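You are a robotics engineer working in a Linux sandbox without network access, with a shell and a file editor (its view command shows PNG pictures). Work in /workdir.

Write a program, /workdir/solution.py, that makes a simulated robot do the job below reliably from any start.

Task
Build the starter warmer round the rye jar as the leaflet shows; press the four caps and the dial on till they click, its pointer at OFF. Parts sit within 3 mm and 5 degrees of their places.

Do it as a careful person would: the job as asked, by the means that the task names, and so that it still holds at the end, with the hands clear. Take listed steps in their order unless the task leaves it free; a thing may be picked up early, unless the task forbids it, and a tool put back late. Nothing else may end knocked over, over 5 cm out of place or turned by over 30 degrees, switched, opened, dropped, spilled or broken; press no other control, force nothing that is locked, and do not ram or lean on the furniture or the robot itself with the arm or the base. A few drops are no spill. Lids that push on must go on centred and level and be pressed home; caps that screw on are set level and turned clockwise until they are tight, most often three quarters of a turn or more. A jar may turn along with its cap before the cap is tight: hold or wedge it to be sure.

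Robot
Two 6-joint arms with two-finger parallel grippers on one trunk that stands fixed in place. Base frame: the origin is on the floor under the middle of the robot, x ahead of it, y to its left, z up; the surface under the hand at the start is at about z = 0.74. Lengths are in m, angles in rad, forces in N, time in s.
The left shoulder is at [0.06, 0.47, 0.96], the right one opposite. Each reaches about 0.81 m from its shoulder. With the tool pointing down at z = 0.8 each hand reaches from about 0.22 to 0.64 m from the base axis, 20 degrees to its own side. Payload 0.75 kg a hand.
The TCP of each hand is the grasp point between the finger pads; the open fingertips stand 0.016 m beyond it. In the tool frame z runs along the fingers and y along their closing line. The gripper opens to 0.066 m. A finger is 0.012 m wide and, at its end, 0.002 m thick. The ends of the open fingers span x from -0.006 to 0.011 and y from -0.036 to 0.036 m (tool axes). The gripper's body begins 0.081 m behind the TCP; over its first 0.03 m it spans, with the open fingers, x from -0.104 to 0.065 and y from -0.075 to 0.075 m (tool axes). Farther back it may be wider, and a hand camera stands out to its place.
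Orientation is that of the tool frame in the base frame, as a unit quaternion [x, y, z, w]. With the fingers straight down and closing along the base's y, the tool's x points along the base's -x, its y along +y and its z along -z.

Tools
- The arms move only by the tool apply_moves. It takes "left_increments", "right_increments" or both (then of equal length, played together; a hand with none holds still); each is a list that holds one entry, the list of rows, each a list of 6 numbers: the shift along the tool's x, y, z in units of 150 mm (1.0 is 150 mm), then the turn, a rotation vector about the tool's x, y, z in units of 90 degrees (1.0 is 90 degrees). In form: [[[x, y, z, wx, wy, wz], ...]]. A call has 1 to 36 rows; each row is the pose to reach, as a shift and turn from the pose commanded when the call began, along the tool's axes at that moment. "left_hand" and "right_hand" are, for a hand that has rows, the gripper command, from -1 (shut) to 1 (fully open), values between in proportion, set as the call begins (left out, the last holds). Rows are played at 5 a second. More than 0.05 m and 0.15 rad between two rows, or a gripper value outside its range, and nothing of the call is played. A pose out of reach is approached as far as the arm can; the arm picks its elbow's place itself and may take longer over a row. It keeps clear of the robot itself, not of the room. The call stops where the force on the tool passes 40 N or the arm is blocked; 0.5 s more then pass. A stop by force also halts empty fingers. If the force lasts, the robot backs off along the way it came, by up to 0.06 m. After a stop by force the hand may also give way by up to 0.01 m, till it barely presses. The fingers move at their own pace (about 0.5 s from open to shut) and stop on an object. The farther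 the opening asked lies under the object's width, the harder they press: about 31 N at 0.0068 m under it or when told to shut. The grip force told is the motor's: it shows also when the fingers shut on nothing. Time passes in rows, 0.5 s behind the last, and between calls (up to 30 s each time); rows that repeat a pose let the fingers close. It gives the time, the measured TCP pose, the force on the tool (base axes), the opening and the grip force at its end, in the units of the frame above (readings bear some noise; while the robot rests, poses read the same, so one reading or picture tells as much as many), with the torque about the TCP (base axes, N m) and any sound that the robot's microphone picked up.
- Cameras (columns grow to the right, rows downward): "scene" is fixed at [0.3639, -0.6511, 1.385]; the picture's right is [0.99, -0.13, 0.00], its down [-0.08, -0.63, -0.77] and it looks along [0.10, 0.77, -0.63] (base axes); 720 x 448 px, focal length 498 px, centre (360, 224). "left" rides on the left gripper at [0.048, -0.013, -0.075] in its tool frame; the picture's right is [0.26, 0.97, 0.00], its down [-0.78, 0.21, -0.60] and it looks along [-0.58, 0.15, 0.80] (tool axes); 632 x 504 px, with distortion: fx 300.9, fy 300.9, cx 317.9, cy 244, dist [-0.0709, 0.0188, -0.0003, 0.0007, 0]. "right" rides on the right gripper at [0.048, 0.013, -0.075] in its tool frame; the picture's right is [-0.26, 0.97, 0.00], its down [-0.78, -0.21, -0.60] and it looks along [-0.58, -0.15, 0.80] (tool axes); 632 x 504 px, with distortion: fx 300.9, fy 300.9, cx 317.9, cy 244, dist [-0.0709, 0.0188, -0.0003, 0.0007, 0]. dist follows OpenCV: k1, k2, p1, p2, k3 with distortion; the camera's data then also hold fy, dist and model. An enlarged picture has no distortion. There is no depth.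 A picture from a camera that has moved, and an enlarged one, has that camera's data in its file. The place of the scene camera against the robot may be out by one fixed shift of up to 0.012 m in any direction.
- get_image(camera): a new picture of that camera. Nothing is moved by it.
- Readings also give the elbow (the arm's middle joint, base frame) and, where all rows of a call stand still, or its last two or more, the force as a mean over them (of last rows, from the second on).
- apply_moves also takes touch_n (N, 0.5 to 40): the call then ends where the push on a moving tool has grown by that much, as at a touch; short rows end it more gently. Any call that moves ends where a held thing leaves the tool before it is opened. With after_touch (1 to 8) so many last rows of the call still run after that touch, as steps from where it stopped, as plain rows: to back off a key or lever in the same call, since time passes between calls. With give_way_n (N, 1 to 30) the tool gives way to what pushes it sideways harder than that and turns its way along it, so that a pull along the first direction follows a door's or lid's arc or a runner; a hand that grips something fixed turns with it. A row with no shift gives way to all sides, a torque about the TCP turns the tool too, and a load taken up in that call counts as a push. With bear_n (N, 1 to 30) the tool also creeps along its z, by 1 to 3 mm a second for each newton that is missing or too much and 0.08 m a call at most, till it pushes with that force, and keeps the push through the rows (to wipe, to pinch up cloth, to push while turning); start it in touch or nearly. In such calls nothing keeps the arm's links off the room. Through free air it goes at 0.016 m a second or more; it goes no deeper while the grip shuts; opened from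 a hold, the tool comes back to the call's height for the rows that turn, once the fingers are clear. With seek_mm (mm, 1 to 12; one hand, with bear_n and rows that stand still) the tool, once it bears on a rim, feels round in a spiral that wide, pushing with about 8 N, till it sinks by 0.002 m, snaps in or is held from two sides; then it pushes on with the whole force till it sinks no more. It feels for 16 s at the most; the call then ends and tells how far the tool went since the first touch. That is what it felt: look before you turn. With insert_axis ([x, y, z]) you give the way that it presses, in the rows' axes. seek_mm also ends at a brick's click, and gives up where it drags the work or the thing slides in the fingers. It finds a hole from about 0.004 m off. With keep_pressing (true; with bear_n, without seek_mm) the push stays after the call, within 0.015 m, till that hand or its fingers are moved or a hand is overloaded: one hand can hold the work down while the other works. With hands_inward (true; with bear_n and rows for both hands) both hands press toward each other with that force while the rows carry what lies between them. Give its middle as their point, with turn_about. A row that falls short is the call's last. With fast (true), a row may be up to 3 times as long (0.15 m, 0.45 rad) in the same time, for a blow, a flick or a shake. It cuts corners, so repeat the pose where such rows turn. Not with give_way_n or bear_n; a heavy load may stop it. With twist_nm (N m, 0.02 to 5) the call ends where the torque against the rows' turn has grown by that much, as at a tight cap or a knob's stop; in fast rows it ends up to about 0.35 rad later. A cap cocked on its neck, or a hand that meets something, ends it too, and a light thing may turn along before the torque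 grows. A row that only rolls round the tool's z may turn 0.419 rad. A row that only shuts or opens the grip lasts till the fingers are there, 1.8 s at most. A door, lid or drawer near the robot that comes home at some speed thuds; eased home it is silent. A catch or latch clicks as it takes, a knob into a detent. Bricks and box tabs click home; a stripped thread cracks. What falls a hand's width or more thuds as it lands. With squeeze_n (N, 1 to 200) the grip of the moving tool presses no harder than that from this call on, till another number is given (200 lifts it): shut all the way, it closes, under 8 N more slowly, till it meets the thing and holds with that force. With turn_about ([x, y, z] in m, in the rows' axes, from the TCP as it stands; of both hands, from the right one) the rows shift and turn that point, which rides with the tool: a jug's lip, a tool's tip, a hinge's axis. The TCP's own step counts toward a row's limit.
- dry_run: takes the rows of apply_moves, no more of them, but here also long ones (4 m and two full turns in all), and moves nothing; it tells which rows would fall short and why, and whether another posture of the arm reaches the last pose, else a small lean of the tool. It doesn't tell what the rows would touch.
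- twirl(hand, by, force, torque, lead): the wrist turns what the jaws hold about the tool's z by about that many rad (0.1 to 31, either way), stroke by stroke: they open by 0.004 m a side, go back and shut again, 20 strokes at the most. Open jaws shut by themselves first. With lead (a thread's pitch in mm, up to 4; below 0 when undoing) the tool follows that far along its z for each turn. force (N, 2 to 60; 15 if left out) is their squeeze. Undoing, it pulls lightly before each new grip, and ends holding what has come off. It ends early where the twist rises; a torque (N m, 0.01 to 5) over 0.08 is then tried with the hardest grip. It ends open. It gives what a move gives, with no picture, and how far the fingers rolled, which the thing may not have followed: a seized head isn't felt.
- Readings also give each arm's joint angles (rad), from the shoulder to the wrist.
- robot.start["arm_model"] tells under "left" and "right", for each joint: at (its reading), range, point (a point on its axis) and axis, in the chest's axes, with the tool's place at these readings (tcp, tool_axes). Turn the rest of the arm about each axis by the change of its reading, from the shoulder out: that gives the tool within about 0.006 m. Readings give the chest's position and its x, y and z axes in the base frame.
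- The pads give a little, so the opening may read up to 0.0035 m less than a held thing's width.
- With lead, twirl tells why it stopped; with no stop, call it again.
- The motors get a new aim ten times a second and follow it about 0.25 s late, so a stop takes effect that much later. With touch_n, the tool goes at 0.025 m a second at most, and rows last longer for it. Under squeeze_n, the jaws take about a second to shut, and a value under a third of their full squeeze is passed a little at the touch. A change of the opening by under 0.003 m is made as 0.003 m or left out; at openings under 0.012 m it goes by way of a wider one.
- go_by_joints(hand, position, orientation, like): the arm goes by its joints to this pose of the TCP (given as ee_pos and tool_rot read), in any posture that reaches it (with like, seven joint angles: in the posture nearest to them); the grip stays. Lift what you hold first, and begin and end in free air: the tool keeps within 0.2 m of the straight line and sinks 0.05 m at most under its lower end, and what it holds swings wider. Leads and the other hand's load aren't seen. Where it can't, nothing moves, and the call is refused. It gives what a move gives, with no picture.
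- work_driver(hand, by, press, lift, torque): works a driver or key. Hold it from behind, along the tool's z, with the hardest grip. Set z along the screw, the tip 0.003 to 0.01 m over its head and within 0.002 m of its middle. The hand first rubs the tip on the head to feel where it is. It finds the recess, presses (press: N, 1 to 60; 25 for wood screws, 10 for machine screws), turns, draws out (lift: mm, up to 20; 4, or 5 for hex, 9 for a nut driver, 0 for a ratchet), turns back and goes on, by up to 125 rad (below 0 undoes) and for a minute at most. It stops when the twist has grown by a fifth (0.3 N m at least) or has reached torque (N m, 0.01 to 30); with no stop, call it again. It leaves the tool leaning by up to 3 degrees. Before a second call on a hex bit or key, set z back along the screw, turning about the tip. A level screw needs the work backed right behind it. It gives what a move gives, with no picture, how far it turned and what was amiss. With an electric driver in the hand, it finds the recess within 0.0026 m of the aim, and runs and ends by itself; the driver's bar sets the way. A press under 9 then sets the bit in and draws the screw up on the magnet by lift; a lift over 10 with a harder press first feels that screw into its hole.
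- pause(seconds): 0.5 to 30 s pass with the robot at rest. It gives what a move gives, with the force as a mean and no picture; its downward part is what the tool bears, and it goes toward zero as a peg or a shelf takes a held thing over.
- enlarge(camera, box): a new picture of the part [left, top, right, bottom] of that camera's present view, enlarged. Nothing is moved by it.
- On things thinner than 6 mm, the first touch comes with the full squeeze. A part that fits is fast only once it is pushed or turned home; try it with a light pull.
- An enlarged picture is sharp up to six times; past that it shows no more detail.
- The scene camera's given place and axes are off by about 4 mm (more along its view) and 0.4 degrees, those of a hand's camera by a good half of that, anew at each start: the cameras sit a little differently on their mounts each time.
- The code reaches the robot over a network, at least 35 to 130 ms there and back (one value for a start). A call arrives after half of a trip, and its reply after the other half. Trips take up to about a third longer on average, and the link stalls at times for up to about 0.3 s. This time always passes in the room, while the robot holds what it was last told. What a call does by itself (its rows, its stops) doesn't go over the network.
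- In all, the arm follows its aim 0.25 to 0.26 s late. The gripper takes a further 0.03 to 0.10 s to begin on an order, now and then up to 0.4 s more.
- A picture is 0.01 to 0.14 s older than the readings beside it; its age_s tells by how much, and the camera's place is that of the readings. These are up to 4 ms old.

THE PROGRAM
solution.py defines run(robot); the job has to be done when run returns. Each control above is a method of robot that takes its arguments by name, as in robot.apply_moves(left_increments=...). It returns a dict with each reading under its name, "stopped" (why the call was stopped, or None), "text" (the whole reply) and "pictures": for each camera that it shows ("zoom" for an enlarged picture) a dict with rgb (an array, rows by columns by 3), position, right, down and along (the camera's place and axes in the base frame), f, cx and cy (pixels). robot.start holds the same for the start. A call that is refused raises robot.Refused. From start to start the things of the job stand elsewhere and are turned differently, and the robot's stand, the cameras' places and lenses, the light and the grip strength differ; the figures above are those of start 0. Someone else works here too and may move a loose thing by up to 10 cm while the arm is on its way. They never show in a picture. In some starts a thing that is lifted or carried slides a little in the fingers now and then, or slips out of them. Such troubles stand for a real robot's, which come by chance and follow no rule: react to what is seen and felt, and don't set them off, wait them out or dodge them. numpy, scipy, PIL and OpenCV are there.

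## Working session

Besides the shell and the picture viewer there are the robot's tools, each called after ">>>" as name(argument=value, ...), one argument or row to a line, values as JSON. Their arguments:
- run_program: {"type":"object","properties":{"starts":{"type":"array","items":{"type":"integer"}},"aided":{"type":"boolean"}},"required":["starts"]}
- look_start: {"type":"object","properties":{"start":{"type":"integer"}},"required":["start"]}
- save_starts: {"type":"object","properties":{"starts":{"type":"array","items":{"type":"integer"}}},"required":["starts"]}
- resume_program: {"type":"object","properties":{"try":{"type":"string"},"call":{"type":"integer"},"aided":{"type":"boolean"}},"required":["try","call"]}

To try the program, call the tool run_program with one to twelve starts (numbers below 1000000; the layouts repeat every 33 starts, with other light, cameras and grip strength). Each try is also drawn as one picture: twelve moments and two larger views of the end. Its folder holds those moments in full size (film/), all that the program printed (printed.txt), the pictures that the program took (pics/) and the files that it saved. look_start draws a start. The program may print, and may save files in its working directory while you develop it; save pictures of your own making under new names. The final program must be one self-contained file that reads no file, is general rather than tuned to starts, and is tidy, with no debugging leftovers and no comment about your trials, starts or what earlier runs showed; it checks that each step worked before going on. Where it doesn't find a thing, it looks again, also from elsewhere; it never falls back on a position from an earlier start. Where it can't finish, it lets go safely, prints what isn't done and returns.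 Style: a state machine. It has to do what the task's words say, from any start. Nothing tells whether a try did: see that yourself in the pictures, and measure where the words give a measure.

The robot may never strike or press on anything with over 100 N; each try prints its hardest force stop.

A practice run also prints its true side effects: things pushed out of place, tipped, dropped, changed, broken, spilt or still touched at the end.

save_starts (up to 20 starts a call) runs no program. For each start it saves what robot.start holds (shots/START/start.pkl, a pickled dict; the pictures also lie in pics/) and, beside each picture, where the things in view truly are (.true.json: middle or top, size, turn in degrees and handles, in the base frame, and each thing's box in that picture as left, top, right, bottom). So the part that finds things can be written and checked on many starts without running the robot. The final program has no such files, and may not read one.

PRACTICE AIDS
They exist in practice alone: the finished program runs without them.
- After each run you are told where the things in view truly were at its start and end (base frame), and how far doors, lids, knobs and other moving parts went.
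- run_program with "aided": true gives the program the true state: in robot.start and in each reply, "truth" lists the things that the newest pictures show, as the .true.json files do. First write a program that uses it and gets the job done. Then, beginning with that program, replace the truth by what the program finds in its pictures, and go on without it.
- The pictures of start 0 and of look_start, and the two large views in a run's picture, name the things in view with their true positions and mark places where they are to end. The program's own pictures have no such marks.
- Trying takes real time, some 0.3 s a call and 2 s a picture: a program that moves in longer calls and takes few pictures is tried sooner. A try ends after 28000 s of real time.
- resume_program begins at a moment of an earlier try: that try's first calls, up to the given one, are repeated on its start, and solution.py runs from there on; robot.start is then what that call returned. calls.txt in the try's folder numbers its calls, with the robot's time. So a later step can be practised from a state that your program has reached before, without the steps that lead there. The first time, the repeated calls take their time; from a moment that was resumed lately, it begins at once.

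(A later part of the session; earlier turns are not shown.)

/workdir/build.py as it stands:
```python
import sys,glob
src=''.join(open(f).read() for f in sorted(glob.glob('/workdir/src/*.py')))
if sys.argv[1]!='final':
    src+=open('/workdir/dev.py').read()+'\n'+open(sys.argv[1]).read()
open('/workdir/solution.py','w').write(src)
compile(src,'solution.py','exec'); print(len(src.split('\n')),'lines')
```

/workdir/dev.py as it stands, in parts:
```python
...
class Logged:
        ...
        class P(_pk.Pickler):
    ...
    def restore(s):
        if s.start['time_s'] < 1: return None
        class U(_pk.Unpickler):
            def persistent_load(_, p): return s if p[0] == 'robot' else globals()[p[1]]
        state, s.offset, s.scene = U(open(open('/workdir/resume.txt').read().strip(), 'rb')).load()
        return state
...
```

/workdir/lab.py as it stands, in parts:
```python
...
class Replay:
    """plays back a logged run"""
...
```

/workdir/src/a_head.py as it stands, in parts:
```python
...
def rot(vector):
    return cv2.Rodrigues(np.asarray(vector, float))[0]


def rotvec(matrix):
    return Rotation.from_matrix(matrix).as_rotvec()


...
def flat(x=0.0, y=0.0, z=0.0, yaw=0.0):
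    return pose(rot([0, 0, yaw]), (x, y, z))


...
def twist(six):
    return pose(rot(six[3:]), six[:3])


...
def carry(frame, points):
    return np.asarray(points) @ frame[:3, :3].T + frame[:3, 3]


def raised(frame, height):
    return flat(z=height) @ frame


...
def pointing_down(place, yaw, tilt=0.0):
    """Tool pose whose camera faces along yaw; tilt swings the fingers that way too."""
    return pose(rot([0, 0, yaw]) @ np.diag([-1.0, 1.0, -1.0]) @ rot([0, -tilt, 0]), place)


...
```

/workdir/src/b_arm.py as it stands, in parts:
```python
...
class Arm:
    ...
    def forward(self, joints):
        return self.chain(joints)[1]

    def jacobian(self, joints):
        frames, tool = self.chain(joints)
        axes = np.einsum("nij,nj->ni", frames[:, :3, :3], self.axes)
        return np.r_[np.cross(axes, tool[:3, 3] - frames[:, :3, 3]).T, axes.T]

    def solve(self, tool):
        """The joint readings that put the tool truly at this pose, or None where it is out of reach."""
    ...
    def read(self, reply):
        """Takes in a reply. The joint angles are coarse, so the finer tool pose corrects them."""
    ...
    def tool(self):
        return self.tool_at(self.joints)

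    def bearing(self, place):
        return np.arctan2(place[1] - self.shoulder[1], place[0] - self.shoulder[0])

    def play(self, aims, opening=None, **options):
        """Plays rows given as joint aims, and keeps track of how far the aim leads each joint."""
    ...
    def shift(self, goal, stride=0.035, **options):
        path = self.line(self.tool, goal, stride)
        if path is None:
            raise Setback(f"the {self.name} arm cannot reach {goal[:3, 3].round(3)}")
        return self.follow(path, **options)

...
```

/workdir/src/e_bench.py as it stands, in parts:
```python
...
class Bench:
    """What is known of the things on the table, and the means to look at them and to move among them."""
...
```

View /workdir/tmp/a.png

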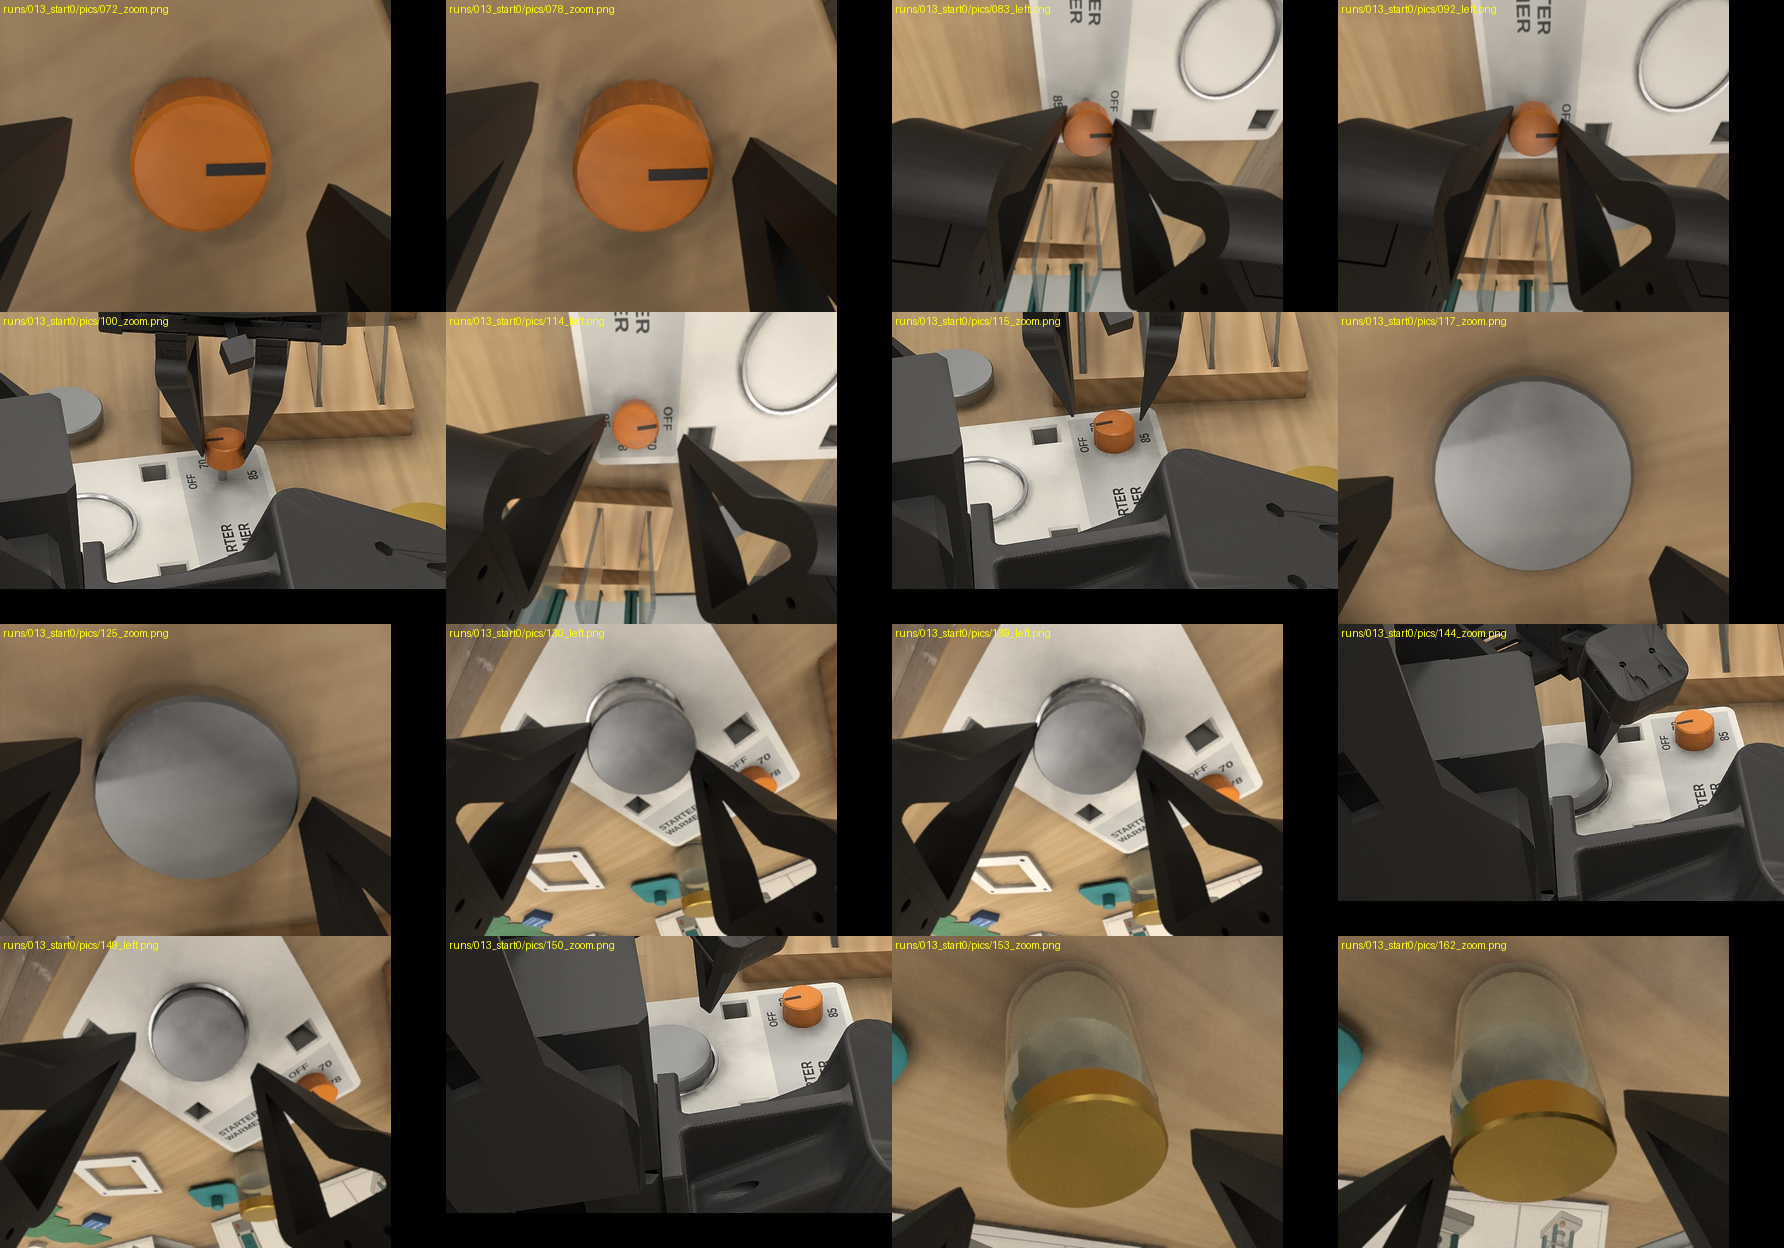

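```bash
cd /workdir && cat > exp/t_set.py <<'E'
exec(open('/workdir/lab.py').read())
r=Replay(sys.argv[1]);b=Bench(r);a=b.left;cmd=None;prev=None
lo,hi=int(sys.argv[2]),int(sys.argv[3])
def solve0(T,q):
    for _ in range(8):
        F=a.forward(q);q=q+np.linalg.solve(a.jacobian(q),np.r_[T[:3,3]-F[:3,3],rotvec(T[:3,:3]@F[:3,:3].T)])
    return q
cmd=a.forward(a.joints)
for i,l in enumerate(r.log):
    if 'left_increments' in l[1]:
        cmd=cmd@twist(np.array(l[1]['left_increments'][0][-1])*([.15]*3+[np.pi/2]*3));a.read(l[2]);q=solve0(cmd,a.joints)
        if lo<=i<=hi: print(i,len(l[1]['left_increments'][0]),'dcmd',((q-prev[0])*1e3).round(0),'dq',((a.joints-prev[1])*1e3).round(0),'lead',((q-a.joints)*1e3).round(0),'F',a.force,l[2]['time_s'])
        prev=q,a.joints
E
python3 exp/t_set.py 013_start0 78 114
```

```text
78 6 dcmd [ 1. -1.  6.  5. -5. -1.] dq [-0.  7. -0.  9.  3. -5.] lead [ 3. -4. 16.  2. -9. -1.] F [-0.3  0.9  0.4] 155.2
79 6 dcmd [ 1. -8.  6. -4. -8.  4.] dq [  1. -21.  21.  -6. -18.   4.] lead [ 3.  9. -0.  5.  1. -2.] F [-0.8  0.4  1. ] 157.0
80 6 dcmd [  0.  13. -16.   3.  10.  -1.] dq [ -1.  21. -37.   6.  23.  -3.] lead [  4.   1.  21.   1. -13.   0.] F [0.  1.3 1.4] 158.8
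82 5 dcmd [  1.  18.  30.  -4. -48.  -2.] dq [  1.   9.  33.   5. -49.  -5.] lead [  4.  11.  18.  -7. -12.   3.] F [ 0.4 -0.6 10.5] 160.6
83 3 dcmd [-0.  7.  2.  0. -9. -1.] dq [-0. -1.  2.  1. -3. -0.] lead [  4.  18.  18.  -8. -17.   2.] F [-0.1  2.4 17. ] 161.8
84 3 dcmd [-0.  7.  2.  0. -9. -1.] dq [ 2. -2.  7. -5. -9.  3.] lead [  3.  27.  14.  -3. -17.  -1.] F [-0.6  1.5 17.8] 163.0
85 3 dcmd [-0.  7.  2.  0. -9. -1.] dq [ 0. -0.  4.  1. -7.  1.] lead [  3.  34.  12.  -3. -19.  -3.] F [-3.5  4.6 18.1] 164.2
86 3 dcmd [-0.  7.  2.  0. -9. -1.] dq [  2.  14.   3.   0. -18.   0.] lead [  1.  26.  11.  -3. -10.  -4.] F [-0.7  0.3 12.6] 165.4
87 3 dcmd [-0.  7.  1.  0. -8. -1.] dq [-0. -0.  1.  0. -2. -1.] lead [  1.  34.  11.  -3. -16.  -3.] F [-4.9  4.7 18. ] 166.7
88 3 dcmd [-0.  7.  1.  0. -8. -1.] dq [ 1.  2.  1. -0. -3. -2.] lead [  0.  39.  11.  -2. -21.  -3.] F [-7.7  7.7 22.7] 167.9
89 3 dcmd [-0.  7.  1.  0. -8. -1.] dq [-0. -0. -0. -0. -1. -1.] lead [  0.  46.  13.  -1. -29.  -3.] F [-9.7  8.9 31. ] 169.1
90 2 dcmd [  2. -52.  -2.  -4.  21.   6.] dq [ 0. -1.  2.  1. -1.  0.] lead [ 2. -6.  9. -6. -7.  3.] F [ 3.2 -1.3  7.1] 170.2
91 4 dcmd [ 0.  0. -0. -0.  0.  0.] dq [-1. -0. -1. -2. -5.  1.] lead [ 3. -5. 10. -4. -2.  2.] F [ 2.6 -1.2  3.3] 171.8
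92 3 dcmd [ -7. -75.  -7.  -6.  58.   4.] dq [ -1. -48.  17. -13.  51.   4.] lead [ -3. -32. -14.   3.   5.   3.] F [-1.  -0.1 -2.6] 173.0
95 21 dcmd [   -8.  -285.   720.   -93.  -338. -1818.] dq [  -13.  -334.   697.   -90.  -321. -1819.] lead [  3.  17.   9.  -0. -12.   3.] F [ 1.5 -0.2  1.4] 178.6
97 1 dcmd [  8.  31.   8.  -4. -24.   5.] dq [  5.  33.   5.  -2. -20.   0.] lead [  5.  15.  11.  -3. -16.   8.] F [ 2.3 -0.3  2. ] 179.5
98 2 dcmd [ -2.  36.   4.  -3. -44.   4.] dq [  1.  38.   3.  -1. -48.   4.] lead [  2.  13.  12.  -4. -11.   8.] F [ 0.5 -0.4  2.8] 180.6
99 6 dcmd [ 2.  5.  1.  2. -3.  0.] dq [ 2. 12. -3. -4. -6.  4.] lead [ 2.  6. 16.  2. -8.  3.] F [0.8 0.2 1.9] 182.4
100 6 dcmd [-3. -7.  4.  3.  3. -5.] dq [ -6. -10.  12.   6.  -4.  -8.] lead [ 5.  8.  8. -1. -1.  6.] F [0.1 0.2 2.1] 184.2
101 6 dcmd [ 2.  3. -8. -3.  7.  3.] dq [ 7.  5. -8. -6.  5.  8.] lead [0. 6. 8. 1. 1. 1.] F [ 1.5 -1.4  0.9] 186.1
102 6 dcmd [-5. -2.  0.  3.  2. -5.] dq [-3. -7.  3. -1.  2.  3.] lead [-1. 12.  5.  5.  0. -8.] F [1.8 0.  2.8] 187.9
104 4 dcmd [-0. -0. -0.  0.  0. -0.] dq [-0.  1. -0. -0.  2.  0.] lead [-1. 11.  5.  5. -1. -8.] F [-1.2  2.2  3.1] 189.7
105 2 dcmd [  0. -64. -14.   1.  41.  -1.] dq [ -1. -33.  -2.   5.  37.  -9.] lead [  1. -20.  -7.   1.   2.   1.] F [ 0.  -1.  -3.7] 190.7
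106 11 dcmd [ 225.  271. -629.    1.  391. -267.] dq [ 218.  250. -646.   -3.  403. -265.] lead [  8.   1.  10.   5. -11.  -2.] F [-1.1  2.3  1. ] 193.6
108 1 dcmd [  7.   9.  21.   2. -45.  11.] dq [  8.   9.  14.   2. -43.   6.] lead [  7.   0.  17.   6. -13.   3.] F [ 1.  -1.3  1. ] 194.6
109 6 dcmd [ 0.  5.  8.  0. -9.  1.] dq [  6.  -0.  26.  -2. -25.   8.] lead [ 1.  6. -1.  8.  3. -4.] F [ 1.6 -0.7  0.9] 196.5
110 6 dcmd [ -7.   5. -18.   2.  16.  -7.] dq [-12.   9. -28.   4.  21. -16.] lead [ 6.  2.  9.  6. -2.  5.] F [ 0.9 -2.   1.6] 198.3
111 6 dcmd [ 5. -4. 10. -2. -5.  8.] dq [ 7. -4. 15. -3. -5.  8.] lead [ 3.  2.  5.  7. -2.  5.] F [-2.3  2.5  0.6] 200.1
112 6 dcmd [-3. -0. -4.  1. -0. -0.] dq [-1. -3. -2. -1. -2.  6.] lead [ 1.  5.  2.  8. -1. -2.] F [ 1.2 -0.4  0.7] 201.9
113 6 dcmd [-2.  3. -2.  1.  2. -6.] dq [ -3.   7.  -2.   2.   2. -11.] lead [ 2.  2.  2.  8. -1.  3.] F [-2.8  2.5  0.1] 203.9
114 6 dcmd [ 1. -4. -0. -0. -0.  5.] dq [ 3. -6. -2. -1. -1. 11.] lead [-0.  4.  4.  9.  0. -3.] F [0.8 0.3 1.1] 205.7
```

```bash
cd /workdir && sed -n 1,40p exp/r_ik.py | head -50; sed -n 122,127p runs/013_start0/calls.txt | cut -c1-120; ls runs/013_start0/*.pkl; cat > exp/r_b.py <<'E'
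def dev_run(robot):
    h=robot.restore();b=h.bench;a=b.left
    a.shift(raised(a.tool,.03));a.shift(raised(a.tool,-.01))
    def loop(name,rows,n=5):
        Q=[];P=[]
        for k in range(n):
            r=robot.apply_moves(left_increments=[[(np.array(x,float)/([150]*3+[1570.8]*3)).tolist() for x in rows]]);a.read(r);Q.append(a.joints*1e3);P.append(a.tool[:3,3]*1e3)
        Q=np.array(Q);P=np.array(P)
        if not hasattr(h,'q0'):h.q0=Q[0];h.p0=P[0]
        print(name,'mean',(Q.mean(0)-h.q0).round(1),'sd',Q.std(0).round(1),'pos',(P.mean(0)-h.p0).round(1),P.std(0).round(2))
    z=lambda *v:[[0,0,-x,0,0,0] for x in v]
    loop('still',z(0,0))
    loop('25 abrupt',z(25,25,0))
    loop('25 tail',z(25,25,8,3,0,0))
    loop('25 long rest',z(25,25,8,3,0,0,0,0,0,0))
    loop('25 slow',z(25,25,20,16,12,9,7,5,4,3,2,1,0))
    d=lambda *v:[[x*.3,x*.3,-x,x*.7,x*.7,x*.7] for x in v]
    loop('diag tail',d(25,25,8,3,0,0))
    loop('diag slow',d(25,25,20,16,12,9,7,5,4,3,2,1,0))
    loop('diag abrupt',d(25,25,0))
    loop('tiny',z(.5,0))
E
python3 build.py exp/r_b.py; echo /workdir/runs/013_start0/ck_125.pkl > resume.txt
```

```text
def dev_run(robot):
    b=Bench(robot);a=b.left;out={}
    b.park(b.right)
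    def raw(rows):
        T=a.tool;R=T[:3,:3].T
        r=robot.apply_moves(left_increments=[[list(np.r_[R@np.array(x[:3])/.15,np.array(x[3:])/(np.pi/2)]) for x in rows]]);a.read(r)
        return np.r_[r['left_ee_pos'],rotvec(Rotation.from_quat(r['left_tool_rot']).as_matrix()@G[:3,:3].T),np.delete(r['left_joint angles'],2)]
    for pi,(x,y) in enumerate(((.38,.12),)):
      G=pointing_down((x,y,.98),-.8)
      for name,d,wig in(('z',[0,0,-.0003],0),('zw',[0,0,-.0003],.03),('t',[.00022,.0002,0],0),('tw',[.00022,.0002,0],.03),('z2',[0,0,-.002],0),('z2w',[0,0,-.002],.03)):
        b.travel(a,a.solve(G));d=np.array(d);u=unit(d)
        raw([np.r_[u*.005*k,0,0,0] for k in(1,2,3,4,4)]);L=[]
        for i in range(16):
            L.append(raw([np.r_[d,0,0,w] for w in((wig,-wig,0) if wig else (0,0,0))]))
        L=np.array(L);out[name]=L;D=np.diff(L,axis=0)
        print(name,'step mm',(D[:,:3]@u*1e3).round(1));print('    scatter',(np.array([np.std(c-np.polyval(np.polyfit(range(16),c,2),range(16))) for c in L.T])*1e3).round(2))
    _pk.dump(out,open('E.pkl','wb'))
122 216.2 s apply_moves
123 217.2 s apply_moves
124 217.3 s get_image
125 217.4 s enlarge
126 221.8 s apply_moves
127 226.1 s apply_moves
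runs/013_start0/ck_125.pkl
runs/013_start0/ck_54.pkl
runs/013_start0/ck_82.pkl
runs/013_start0/ck_94.pkl
runs/013_start0/log.pkl
1495 lines
```

>>> resume_program(
  try="013_start0",
  call=125,
)

```text
start 0: the program ran to its end; ended at 305 s after 47 calls; force stops 0; side effects: none; picture: runs/014_start0/film.png
truly, at the start (base frame, m): warmer base middle [0.378, 0.064, 0.762], turned 93.0 degrees; heat plate middle [0.338, 0.223, 0.746], turned -98.0 degrees; rye starter jar middle [0.548, -0.014, 0.778], turned 30.0 degrees; corner post middle [0.446, 0.35, 0.813], turned -90.0 degrees; warmer pane middle [0.432, 0.239, 0.794], turned -94.0 degrees; corner post middle [0.496, 0.35, 0.813], turned -90.0 degrees; warmer pane middle [0.477, 0.236, 0.794], turned -94.0 degrees; corner post middle [0.546, 0.35, 0.813], turned -90.0 degrees; warmer pane middle [0.522, 0.233, 0.794], turned -94.0 degrees; corner post middle [0.596, 0.35, 0.813], turned -90.0 degrees; warmer pane middle [0.567, 0.23, 0.794], turned -94.0 degrees; top frame middle [0.449, -0.206, 0.744], turned 148.0 degrees; warmer lid middle [0.606, -0.122, 0.755], turned 71.0 degrees; post cap middle [0.293, -0.072, 0.746], turned -91.0 degrees; post cap middle [0.334, -0.049, 0.746], turned -169.0 degrees; post cap middle [0.333, -0.093, 0.746], turned -34.0 degrees
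truly, at the end (base frame, m): warmer base middle [0.378, 0.064, 0.762], turned 93.0 degrees; heat plate middle [0.35, 0.063, 0.779], turned -126.0 degrees; rye starter jar middle [0.548, -0.014, 0.778], turned 30.0 degrees; corner post middle [0.446, 0.35, 0.813], turned -90.0 degrees; warmer pane middle [0.432, 0.239, 0.794], turned -94.0 degrees; corner post middle [0.496, 0.35, 0.813], turned -90.0 degrees; warmer pane middle [0.477, 0.236, 0.794], turned -94.0 degrees; corner post middle [0.546, 0.35, 0.813], turned -90.0 degrees; warmer pane middle [0.522, 0.233, 0.794], turned -94.0 degrees; corner post middle [0.596, 0.35, 0.813], turned -90.0 degrees; warmer pane middle [0.567, 0.23, 0.794], turned -94.0 degrees; top frame middle [0.449, -0.206, 0.744], turned 148.0 degrees; warmer lid middle [0.606, -0.122, 0.755], turned 71.0 degrees; post cap middle [0.334, -0.049, 0.746], turned -169.0 degrees; post cap middle [0.333, -0.093, 0.746], turned -34.0 degrees; post cap middle [0.334, -0.247, 0.746], turned 43.0 degrees
still mean [-0.4  0.2  1.3  0.3 -0.5 -0.2] sd [0.2 0.4 0.8 0.2 0.3 0.1] pos [-0.1  0.4 -0.5] [0.14 0.24 0.39]
25 abrupt mean [ 0.9 -6.5 12.8 -0.2 -2.4  0.2] sd [1.  2.7 4.1 0.2 1.7 1.4] pos [-2.   2.1 -0.2] [0.63 0.91 1.45]
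25 tail mean [ 1.8 -5.3 13.9 -0.3 -4.6  1.6] sd [1.  2.1 5.2 0.3 2.8 0.2] pos [-2.4  1.9 -1.1] [0.9  0.82 1.49]
25 long rest mean [ 0.8 -4.9 16.  -0.4 -6.3 -0.8] sd [0.9 0.4 2.5 0.3 1.6 1.1] pos [-2.2  2.5 -1.9] [0.27 0.82 0.66]
25 slow mean [ 1.8 -8.  19.1 -0.5 -7.2 -0.2] sd [0.4 1.4 2.5 0.2 1.7 0.2] pos [-2.8  2.6 -1.2] [0.32 0.71 1.28]
diag tail mean [-2.4 -9.8 17.7  3.4 -6.6 -5.2] sd [0.8 2.8 2.7 1.3 3.1 2.7] pos [-1.3  3.   0.1] [0.36 0.63 0.89]
diag slow mean [-2.5 -9.5 19.1  2.7 -4.9 -2.5] sd [1.2 1.5 1.2 2.1 2.9 2. ] pos [-1.7  3.7 -0.5] [0.69 0.36 0.82]
diag abrupt mean [ -0.4 -12.2  20.3   2.6  -2.9  -0.4] sd [2.2 2.9 4.4 1.7 5.3 1.6] pos [-2.8  3.5  0.6] [1.17 0.96 1.19]
tiny mean [ -1.3  -9.4  22.9  -0.  -10.5  -0.7] sd [0.3 0.8 1.2 0.2 0.2 0.4] pos [-1.9  3.8 -1.5] [0.38 0.31 0.65]
```

```bash
cd /workdir && cat > exp/r_b.py <<'E'
def dev_run(robot):
    h=robot.restore();b=h.bench;a=b.left;rng=np.random.default_rng(1);pt=np.array([0,0,.03])
    def lat(goal): return (carry(a.tool,pt)-carry(goal,pt))
    def slope():
        J=a.jacobian(a.joints+a.offsets);return J[:3]+np.cross(J[3:].T,a.tool[:3,:3]@pt).T
    HS=(.010,.006,.004,.0025,.001,-.0005)
    def v1(goal):
        for hh in HS: a.shift(raised(goal,hh))
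        return lat(goal)
    def v2(goal,gain=.7,flip=.75,rows=1):
        a.shift(raised(goal,HS[0]),stride=.005)
        for hh in HS[1:]:
            m=lat(goal);step=a.solve(raised(goal,min(hh,m[2]-.0005)))-a.solve(raised(goal,m[2]))
            step[[0,4]]-=gain*np.linalg.solve(slope()[:2][:,[0,4]],m[:2])
            mid,half=a.band.mean(0),(a.band[1]-a.band[0])/2
            lead=np.where((abs(step)>.0004)&((a.lead-mid)*np.sign(step)<(2*flip-1)*half),mid+np.sign(step)*(2*flip-1)*half,a.lead)
            a.play([a.joints+lead+step]*rows)
        return lat(goal)
    def v3(goal):
        a.shift(raised(goal,.004),stride=.005,rest=1);mid,half=a.band.mean(0),(a.band[1]-a.band[0])/2
        for k in range(6):
            m=lat(goal);S=slope();e=m[:2]-S[:2,1]*m[2]/S[2,1]
            if np.hypot(*e)<.0004:break
            step=np.zeros(6);step[[0,4]]=-np.linalg.solve(S[:2][:,[0,4]],e);step[abs(step*np.linalg.norm(S[:2],axis=0))<.00025]=0
            aim=a.joints+mid+step+.6*half*np.sign(step);a.play([aim,aim,a.joints+mid+step])
        m=lat(goal);step=np.zeros(6);step[1]=-m[2]/slope()[2,1];aim=a.joints+mid+step+half*np.sign(step);a.play([aim])
        m=lat(goal);S=slope();return np.r_[m[:2]-S[:2,1]*m[2]/S[2,1],k*1e-3]
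    for x,y,z,tilt in((.36,.1,.86,0),(.45,.02,.86,.35)):
        for name,f in(('shift',v1),('glide',v2),('glide2',lambda g:v2(g,1,.85,2)),('pulse',v3)):
            E=[]
            for k in range(9):
                G=pointing_down((x,y,z),-.8+rng.uniform(-.3,.3),tilt)
                a.shift(raised(G,.05));a.shift(raised(G,.022));G=flat(*rng.normal(0,.0012,2))@G
                E.append(rot([0,0,-a.bearing((x,y))])@f(G)*1e3)
            E=np.array(E);print(x,name,'mean',E.mean(0).round(2),'sd',E.std(0).round(2),'max',np.hypot(*E[:,:2].T).max().round(2))
E
python3 build.py exp/r_b.py
```

```text
1509 lines
```

>>> resume_program(
  try="013_start0",
  call=125,
)

```text
start 0: the program ran to its end; ended at 838 s after 587 calls; force stops 0; side effects: none; picture: runs/015_start0/film.png
truly, at the start (base frame, m): warmer base middle [0.378, 0.064, 0.762], turned 93.0 degrees; heat plate middle [0.338, 0.223, 0.746], turned -98.0 degrees; rye starter jar middle [0.548, -0.014, 0.778], turned 30.0 degrees; corner post middle [0.446, 0.35, 0.813], turned -90.0 degrees; warmer pane middle [0.432, 0.239, 0.794], turned -94.0 degrees; corner post middle [0.496, 0.35, 0.813], turned -90.0 degrees; warmer pane middle [0.477, 0.236, 0.794], turned -94.0 degrees; corner post middle [0.546, 0.35, 0.813], turned -90.0 degrees; warmer pane middle [0.522, 0.233, 0.794], turned -94.0 degrees; corner post middle [0.596, 0.35, 0.813], turned -90.0 degrees; warmer pane middle [0.567, 0.23, 0.794], turned -94.0 degrees; top frame middle [0.449, -0.206, 0.744], turned 148.0 degrees; warmer lid middle [0.606, -0.122, 0.755], turned 71.0 degrees; post cap middle [0.293, -0.072, 0.746], turned -91.0 degrees; post cap middle [0.334, -0.049, 0.746], turned -169.0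 degrees; post cap middle [0.333, -0.093, 0.746], turned -34.0 degrees
truly, at the end (base frame, m): warmer base middle [0.378, 0.064, 0.762], turned 93.0 degrees; heat plate middle [0.35, 0.063, 0.779], turned -126.0 degrees; rye starter jar middle [0.548, -0.014, 0.778], turned 30.0 degrees; corner post middle [0.496, 0.35, 0.813], turned -90.0 degrees; warmer pane middle [0.477, 0.236, 0.794], turned -94.0 degrees; corner post middle [0.546, 0.35, 0.813], turned -90.0 degrees; warmer pane middle [0.522, 0.233, 0.794], turned -94.0 degrees; corner post middle [0.596, 0.35, 0.813], turned -90.0 degrees; warmer pane middle [0.567, 0.23, 0.794], turned -94.0 degrees; top frame middle [0.449, -0.206, 0.744], turned 148.0 degrees; warmer lid middle [0.606, -0.122, 0.755], turned 71.0 degrees; post cap middle [0.333, -0.093, 0.746], turned -34.0 degrees; post cap middle [0.334, -0.247, 0.746], turned 43.0 degrees; heat dial middle [0.441, 0.102, 0.781], turned 100.0 degrees; pane holder middle [0.499, 0.235, 0.752], turned -94.0 degrees; starter tin middle [0.362, -0.38, 0.749], turned -90.0 degrees
0.36 shift mean [ 0.07 -0.39 -1.04] sd [0.59 0.46 0.8 ] max 1.3
0.36 glide mean [-0.36  0.04 -0.71] sd [0.34 0.43 0.78] max 1.13
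0.36 glide2 mean [ 0.18 -0.06 -0.56] sd [1.09 0.4  0.73] max 2.2
0.36 pulse mean [ 0.17 -0.03  3.67] sd [1.07 0.43 1.7 ] max 1.99
0.45 shift mean [ 0.28 -0.24 -0.01] sd [1.17 0.97 1.17] max 2.75
0.45 glide mean [ 0.   -0.02 -0.44] sd [1.15 0.45 1.18] max 2.31
0.45 glide2 mean [-0.11  0.19 -1.37] sd [0.94 0.57 1.42] max 2.16
0.45 pulse mean [-0.1  -0.11  4.44] sd [0.82 1.   0.68] max 1.92
```

```bash
cd /workdir && sed -i 's/^cmd=a.forward(a.joints)/cmd=a.forward(a.joints+a.band.mean(0))/' exp/t_set.py && python3 exp/t_set.py 015_start0 218 246 | cut -d'F' -f1; grep -m3 -A12 "apply_moves" runs/015_start0/calls.txt | head -3; python3 - <<'E'
import pickle
L=pickle.load(open('/workdir/runs/015_start0/log.pkl','rb'));print(L[230][2]['text'][:900]); print({k:v for k,v in L[230][2].items() if k.startswith('left')})
E
```

```text
1 3.0 s apply_moves
2 5.3 s apply_moves
3 5.4 s get_image
time_s: 447.9
left_ee_pos: [0.3628, 0.1041, 0.9085]
left_tool_rot: [0.458, 0.889, 0.017, -0.004]
left_wrist_force: [-0.3, 1.7, -2.7]
left_ft_torque: [-0.1, -0.09, -0.05]
left_opening: 0.066
left_grasp_force: 0.0
left_joint angles: [0.892, 0.485, 0.0, 1.388, -0.03, 1.29, -0.052]
left_elbow: [0.1811, 0.3199, 1.1971]
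right_ee_pos: [0.3274, -0.4461, 1.0614]
right_tool_rot: [-0.023, 1.0, 0.005, 0.016]
right_wrist_force: [0.0, 0.8, 0.3]
right_ft_torque: [-0.02, 0.0, 0.01]
right_opening: 0.0657
right_grasp_force: 0.1
right_joint angles: [0.084, -0.319, 0.0, 1.899, 0.007, 1.531, 0.037]
right_elbow: [0.0221, -0.4729, 1.2631]
left joints allow a turn about the tool's z of: [2.967, -2.967]
chest position: [-0.0001, 0.0001, 0.9599]
chest axes: [[1.0, 0.0, 0.0], [0.0, 1.0, 0.0], [0.0, 0.0, 1.0]]
{'left_ee_pos': [0.3628, 0.1041, 0.9085], 'left_tool_rot': [0.458, 0.889, 0.017, -0.004], 'left_wrist_force': [-0.3, 1.7, -2.7], 'left_ft_torque': [-0.1, -0.09, -0.05], 'left_opening': 0.066, 'left_grasp_force': 0.0, 'left_joint angles': [0.892, 0.485, 0.0, 1.388, -0.03, 1.29, -0.052], 'left_elbow': [0.1811, 0.3199, 1.1971], "left joints allow a turn about the tool's z of": [2.967, -2.967]}Traceback (most recent call last):
  File "/workdir/exp/t_set.py", line 2, in <module>
    r=Replay(sys.argv[1]);b=Bench(r);a=b.left;cmd=None;prev=None
                            ~~~~~^^^
  File "/workdir/src/e_bench.py", line 57, in __init__
    self.lenses = {arm: robot.start["pictures"][arm.name] for arm in self.arms}
                        ~~~~~~~~~~~~~~~~~~~~~~~^^^^^^^^^^
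KeyError: 'left'
```

```bash
cd /workdir && sed -i 's/b=Bench(r);a=b.left/a=Arm(r,"left")/' exp/t_set.py && python3 exp/t_set.py 015_start0 226 254 | cut -d'F' -f1
```

```text
226 3 dcmd [ 0.  1. -0. -1. -1.  3.] dq [-0. -0. -0.  1. -1.  0.] lead [ -0.  10.  15.   0. -19.   3.] 
227 3 dcmd [-0. -0. -0.  1.  0.  0.] dq [ 0.  0.  0. -0. -2.  0.] lead [ -1.  10.  14.   1. -17.   3.] 
228 3 dcmd [ 0.  0.  0. -0. -0.  0.] dq [-0. -0.  1.  0. -2. -0.] lead [ -0.  10.  14.   1. -15.   3.] 
229 1 dcmd [-0. 27.  0.  0. -0. -0.] dq [ 0.  8.  4. -1. -6. -0.] lead [ -1.  29.  10.   2. -10.   3.] 
230 2 dcmd [  3. -99. -73.  -4. 139. 189.] dq [  3. -49. -87.  -4. 148. 189.] lead [ -1. -21.  25.   1. -19.   3.] 
231 2 dcmd [ -3.  55.  72.   3. -93.  -7.] dq [ -0.   6.  74.   0. -91.   0.] lead [ -4.  27.  23.   4. -21.  -4.] 
232 6 dcmd [ -3.  36.  10.   1. -43.  -4.] dq [ -3.  37.  14.  -1. -37.  -2.] lead [ -3.  27.  18.   6. -27.  -6.] 
233 3 dcmd [  3. -18.  -6.  -1. -11.   2.] dq [ -0.   0.   0.   0. -14.   0.] lead [ -1.   9.  12.   4. -23.  -3.] 
234 3 dcmd [-0.  0.  0.  0.  4.  0.] dq [ 0. -0. -0.  0. -3.  1.] lead [ -1.   9.  13.   4. -16.  -4.] 
235 3 dcmd [-0. -0. -0.  0.  0.  1.] dq [ 0. -0. -0. -0.  2.  0.] lead [ -1.   9.  13.   5. -18.  -3.] 
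236 3 dcmd [ 0. -0. -0. -0.  0.  0.] dq [-0. -0. -0. -0.  0. -0.] lead [ -1.   9.  13.   4. -18.  -3.] 
237 3 dcmd [ 0. -0. -0. -0.  0. -0.] dq [ 0.  0. -1.  0.  1. -0.] lead [ -1.   9.  13.   4. -19.  -3.] 
238 3 dcmd [-0.  0. -1.  0.  1. -0.] dq [-0. -0. -1. -0.  2. -1.] lead [ -1.   9.  13.   4. -19.  -2.] 
239 1 dcmd [-1. 24. -1. -0.  0. -1.] dq [ 0.  3.  1.  0. -3.  0.] lead [ -2.  31.  11.   4. -16.  -3.] 
240 2 dcmd [   4.  -97.  -72.    3.  133. -121.] dq [  -1.  -56.  -61.    2.  123. -120.] lead [  3. -10.   1.   5.  -6.  -4.] 
241 1 dcmd [  3.  63.  49.  -1. -74.   7.] dq [  2.  28.  28.   2. -62.  -0.] lead [  3.  25.  22.   2. -17.   4.] 
242 6 dcmd [  0.  26.  29.  -2. -50.   2.] dq [  3.  24.  26.  -0. -41.   2.] lead [  1.  27.  25.   1. -27.   4.] 
243 3 dcmd [ -3. -17.  -6.   1.  -6.  -2.] dq [ 0.  1. -0.  0. -5. -1.] lead [ -2.   8.  19.   2. -28.   2.] 
244 3 dcmd [-2.  1. -0.  0. -1. -1.] dq [-1. -1.  3. -0. -9.  4.] lead [ -2.  10.  16.   3. -20.  -2.] 
245 3 dcmd [-0. -1.  3. -0. -4.  3.] dq [-0. -1.  1. -0. -0. -0.] lead [ -2.  10.  18.   2. -24.   0.] 
246 3 dcmd [ 0. -1.  1. -0. -0. -0.] dq [-0. -0.  1.  1. -3. -0.] lead [ -1.   9.  18.   2. -21.   1.] 
247 3 dcmd [-0. -0.  1.  1. -0. -0.] dq [-0.  0.  0. -0.  0.  1.] lead [ -1.   9.  18.   2. -22.  -1.] 
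248 3 dcmd [ 0.  0.  0. -0. -0.  1.] dq [-0.  0. -0.  0. -1. -0.] lead [ -1.   9.  18.   2. -21.   0.] 
249 1 dcmd [ 1. 27. -1.  0. -2. -0.] dq [-0.  5.  3. -1. -9. -1.] lead [  0.  31.  14.   3. -15.   1.] 
250 2 dcmd [  0. -98. -70.  -4. 139.  49.] dq [  0. -53. -61.  -1. 128.  45.] lead [  0. -14.   5.   0.  -4.   5.] 
251 1 dcmd [ -0.  59.  50.  -1. -73.   2.] dq [ -0.  23.  24.  -3. -51.   6.] lead [  0.  22.  31.   2. -26.   2.] 
252 6 dcmd [  1.  35.  19.   3. -54.  -3.] dq [  4.  30.  31.  -1. -61.   5.] lead [ -3.  27.  18.   6. -20.  -7.] 
253 3 dcmd [  0. -17.  -7.  -1.  -9.   2.] dq [-0.  2. -3.  3. -4. -1.] lead [ -2.   8.  15.   2. -24.  -4.] 
254 3 dcmd [-1.  2. -3.  2. -1. -1.] dq [-0. -0. -0. -0. -3.  0.] lead [ -3.  10.  12.   3. -22.  -4.] 
```

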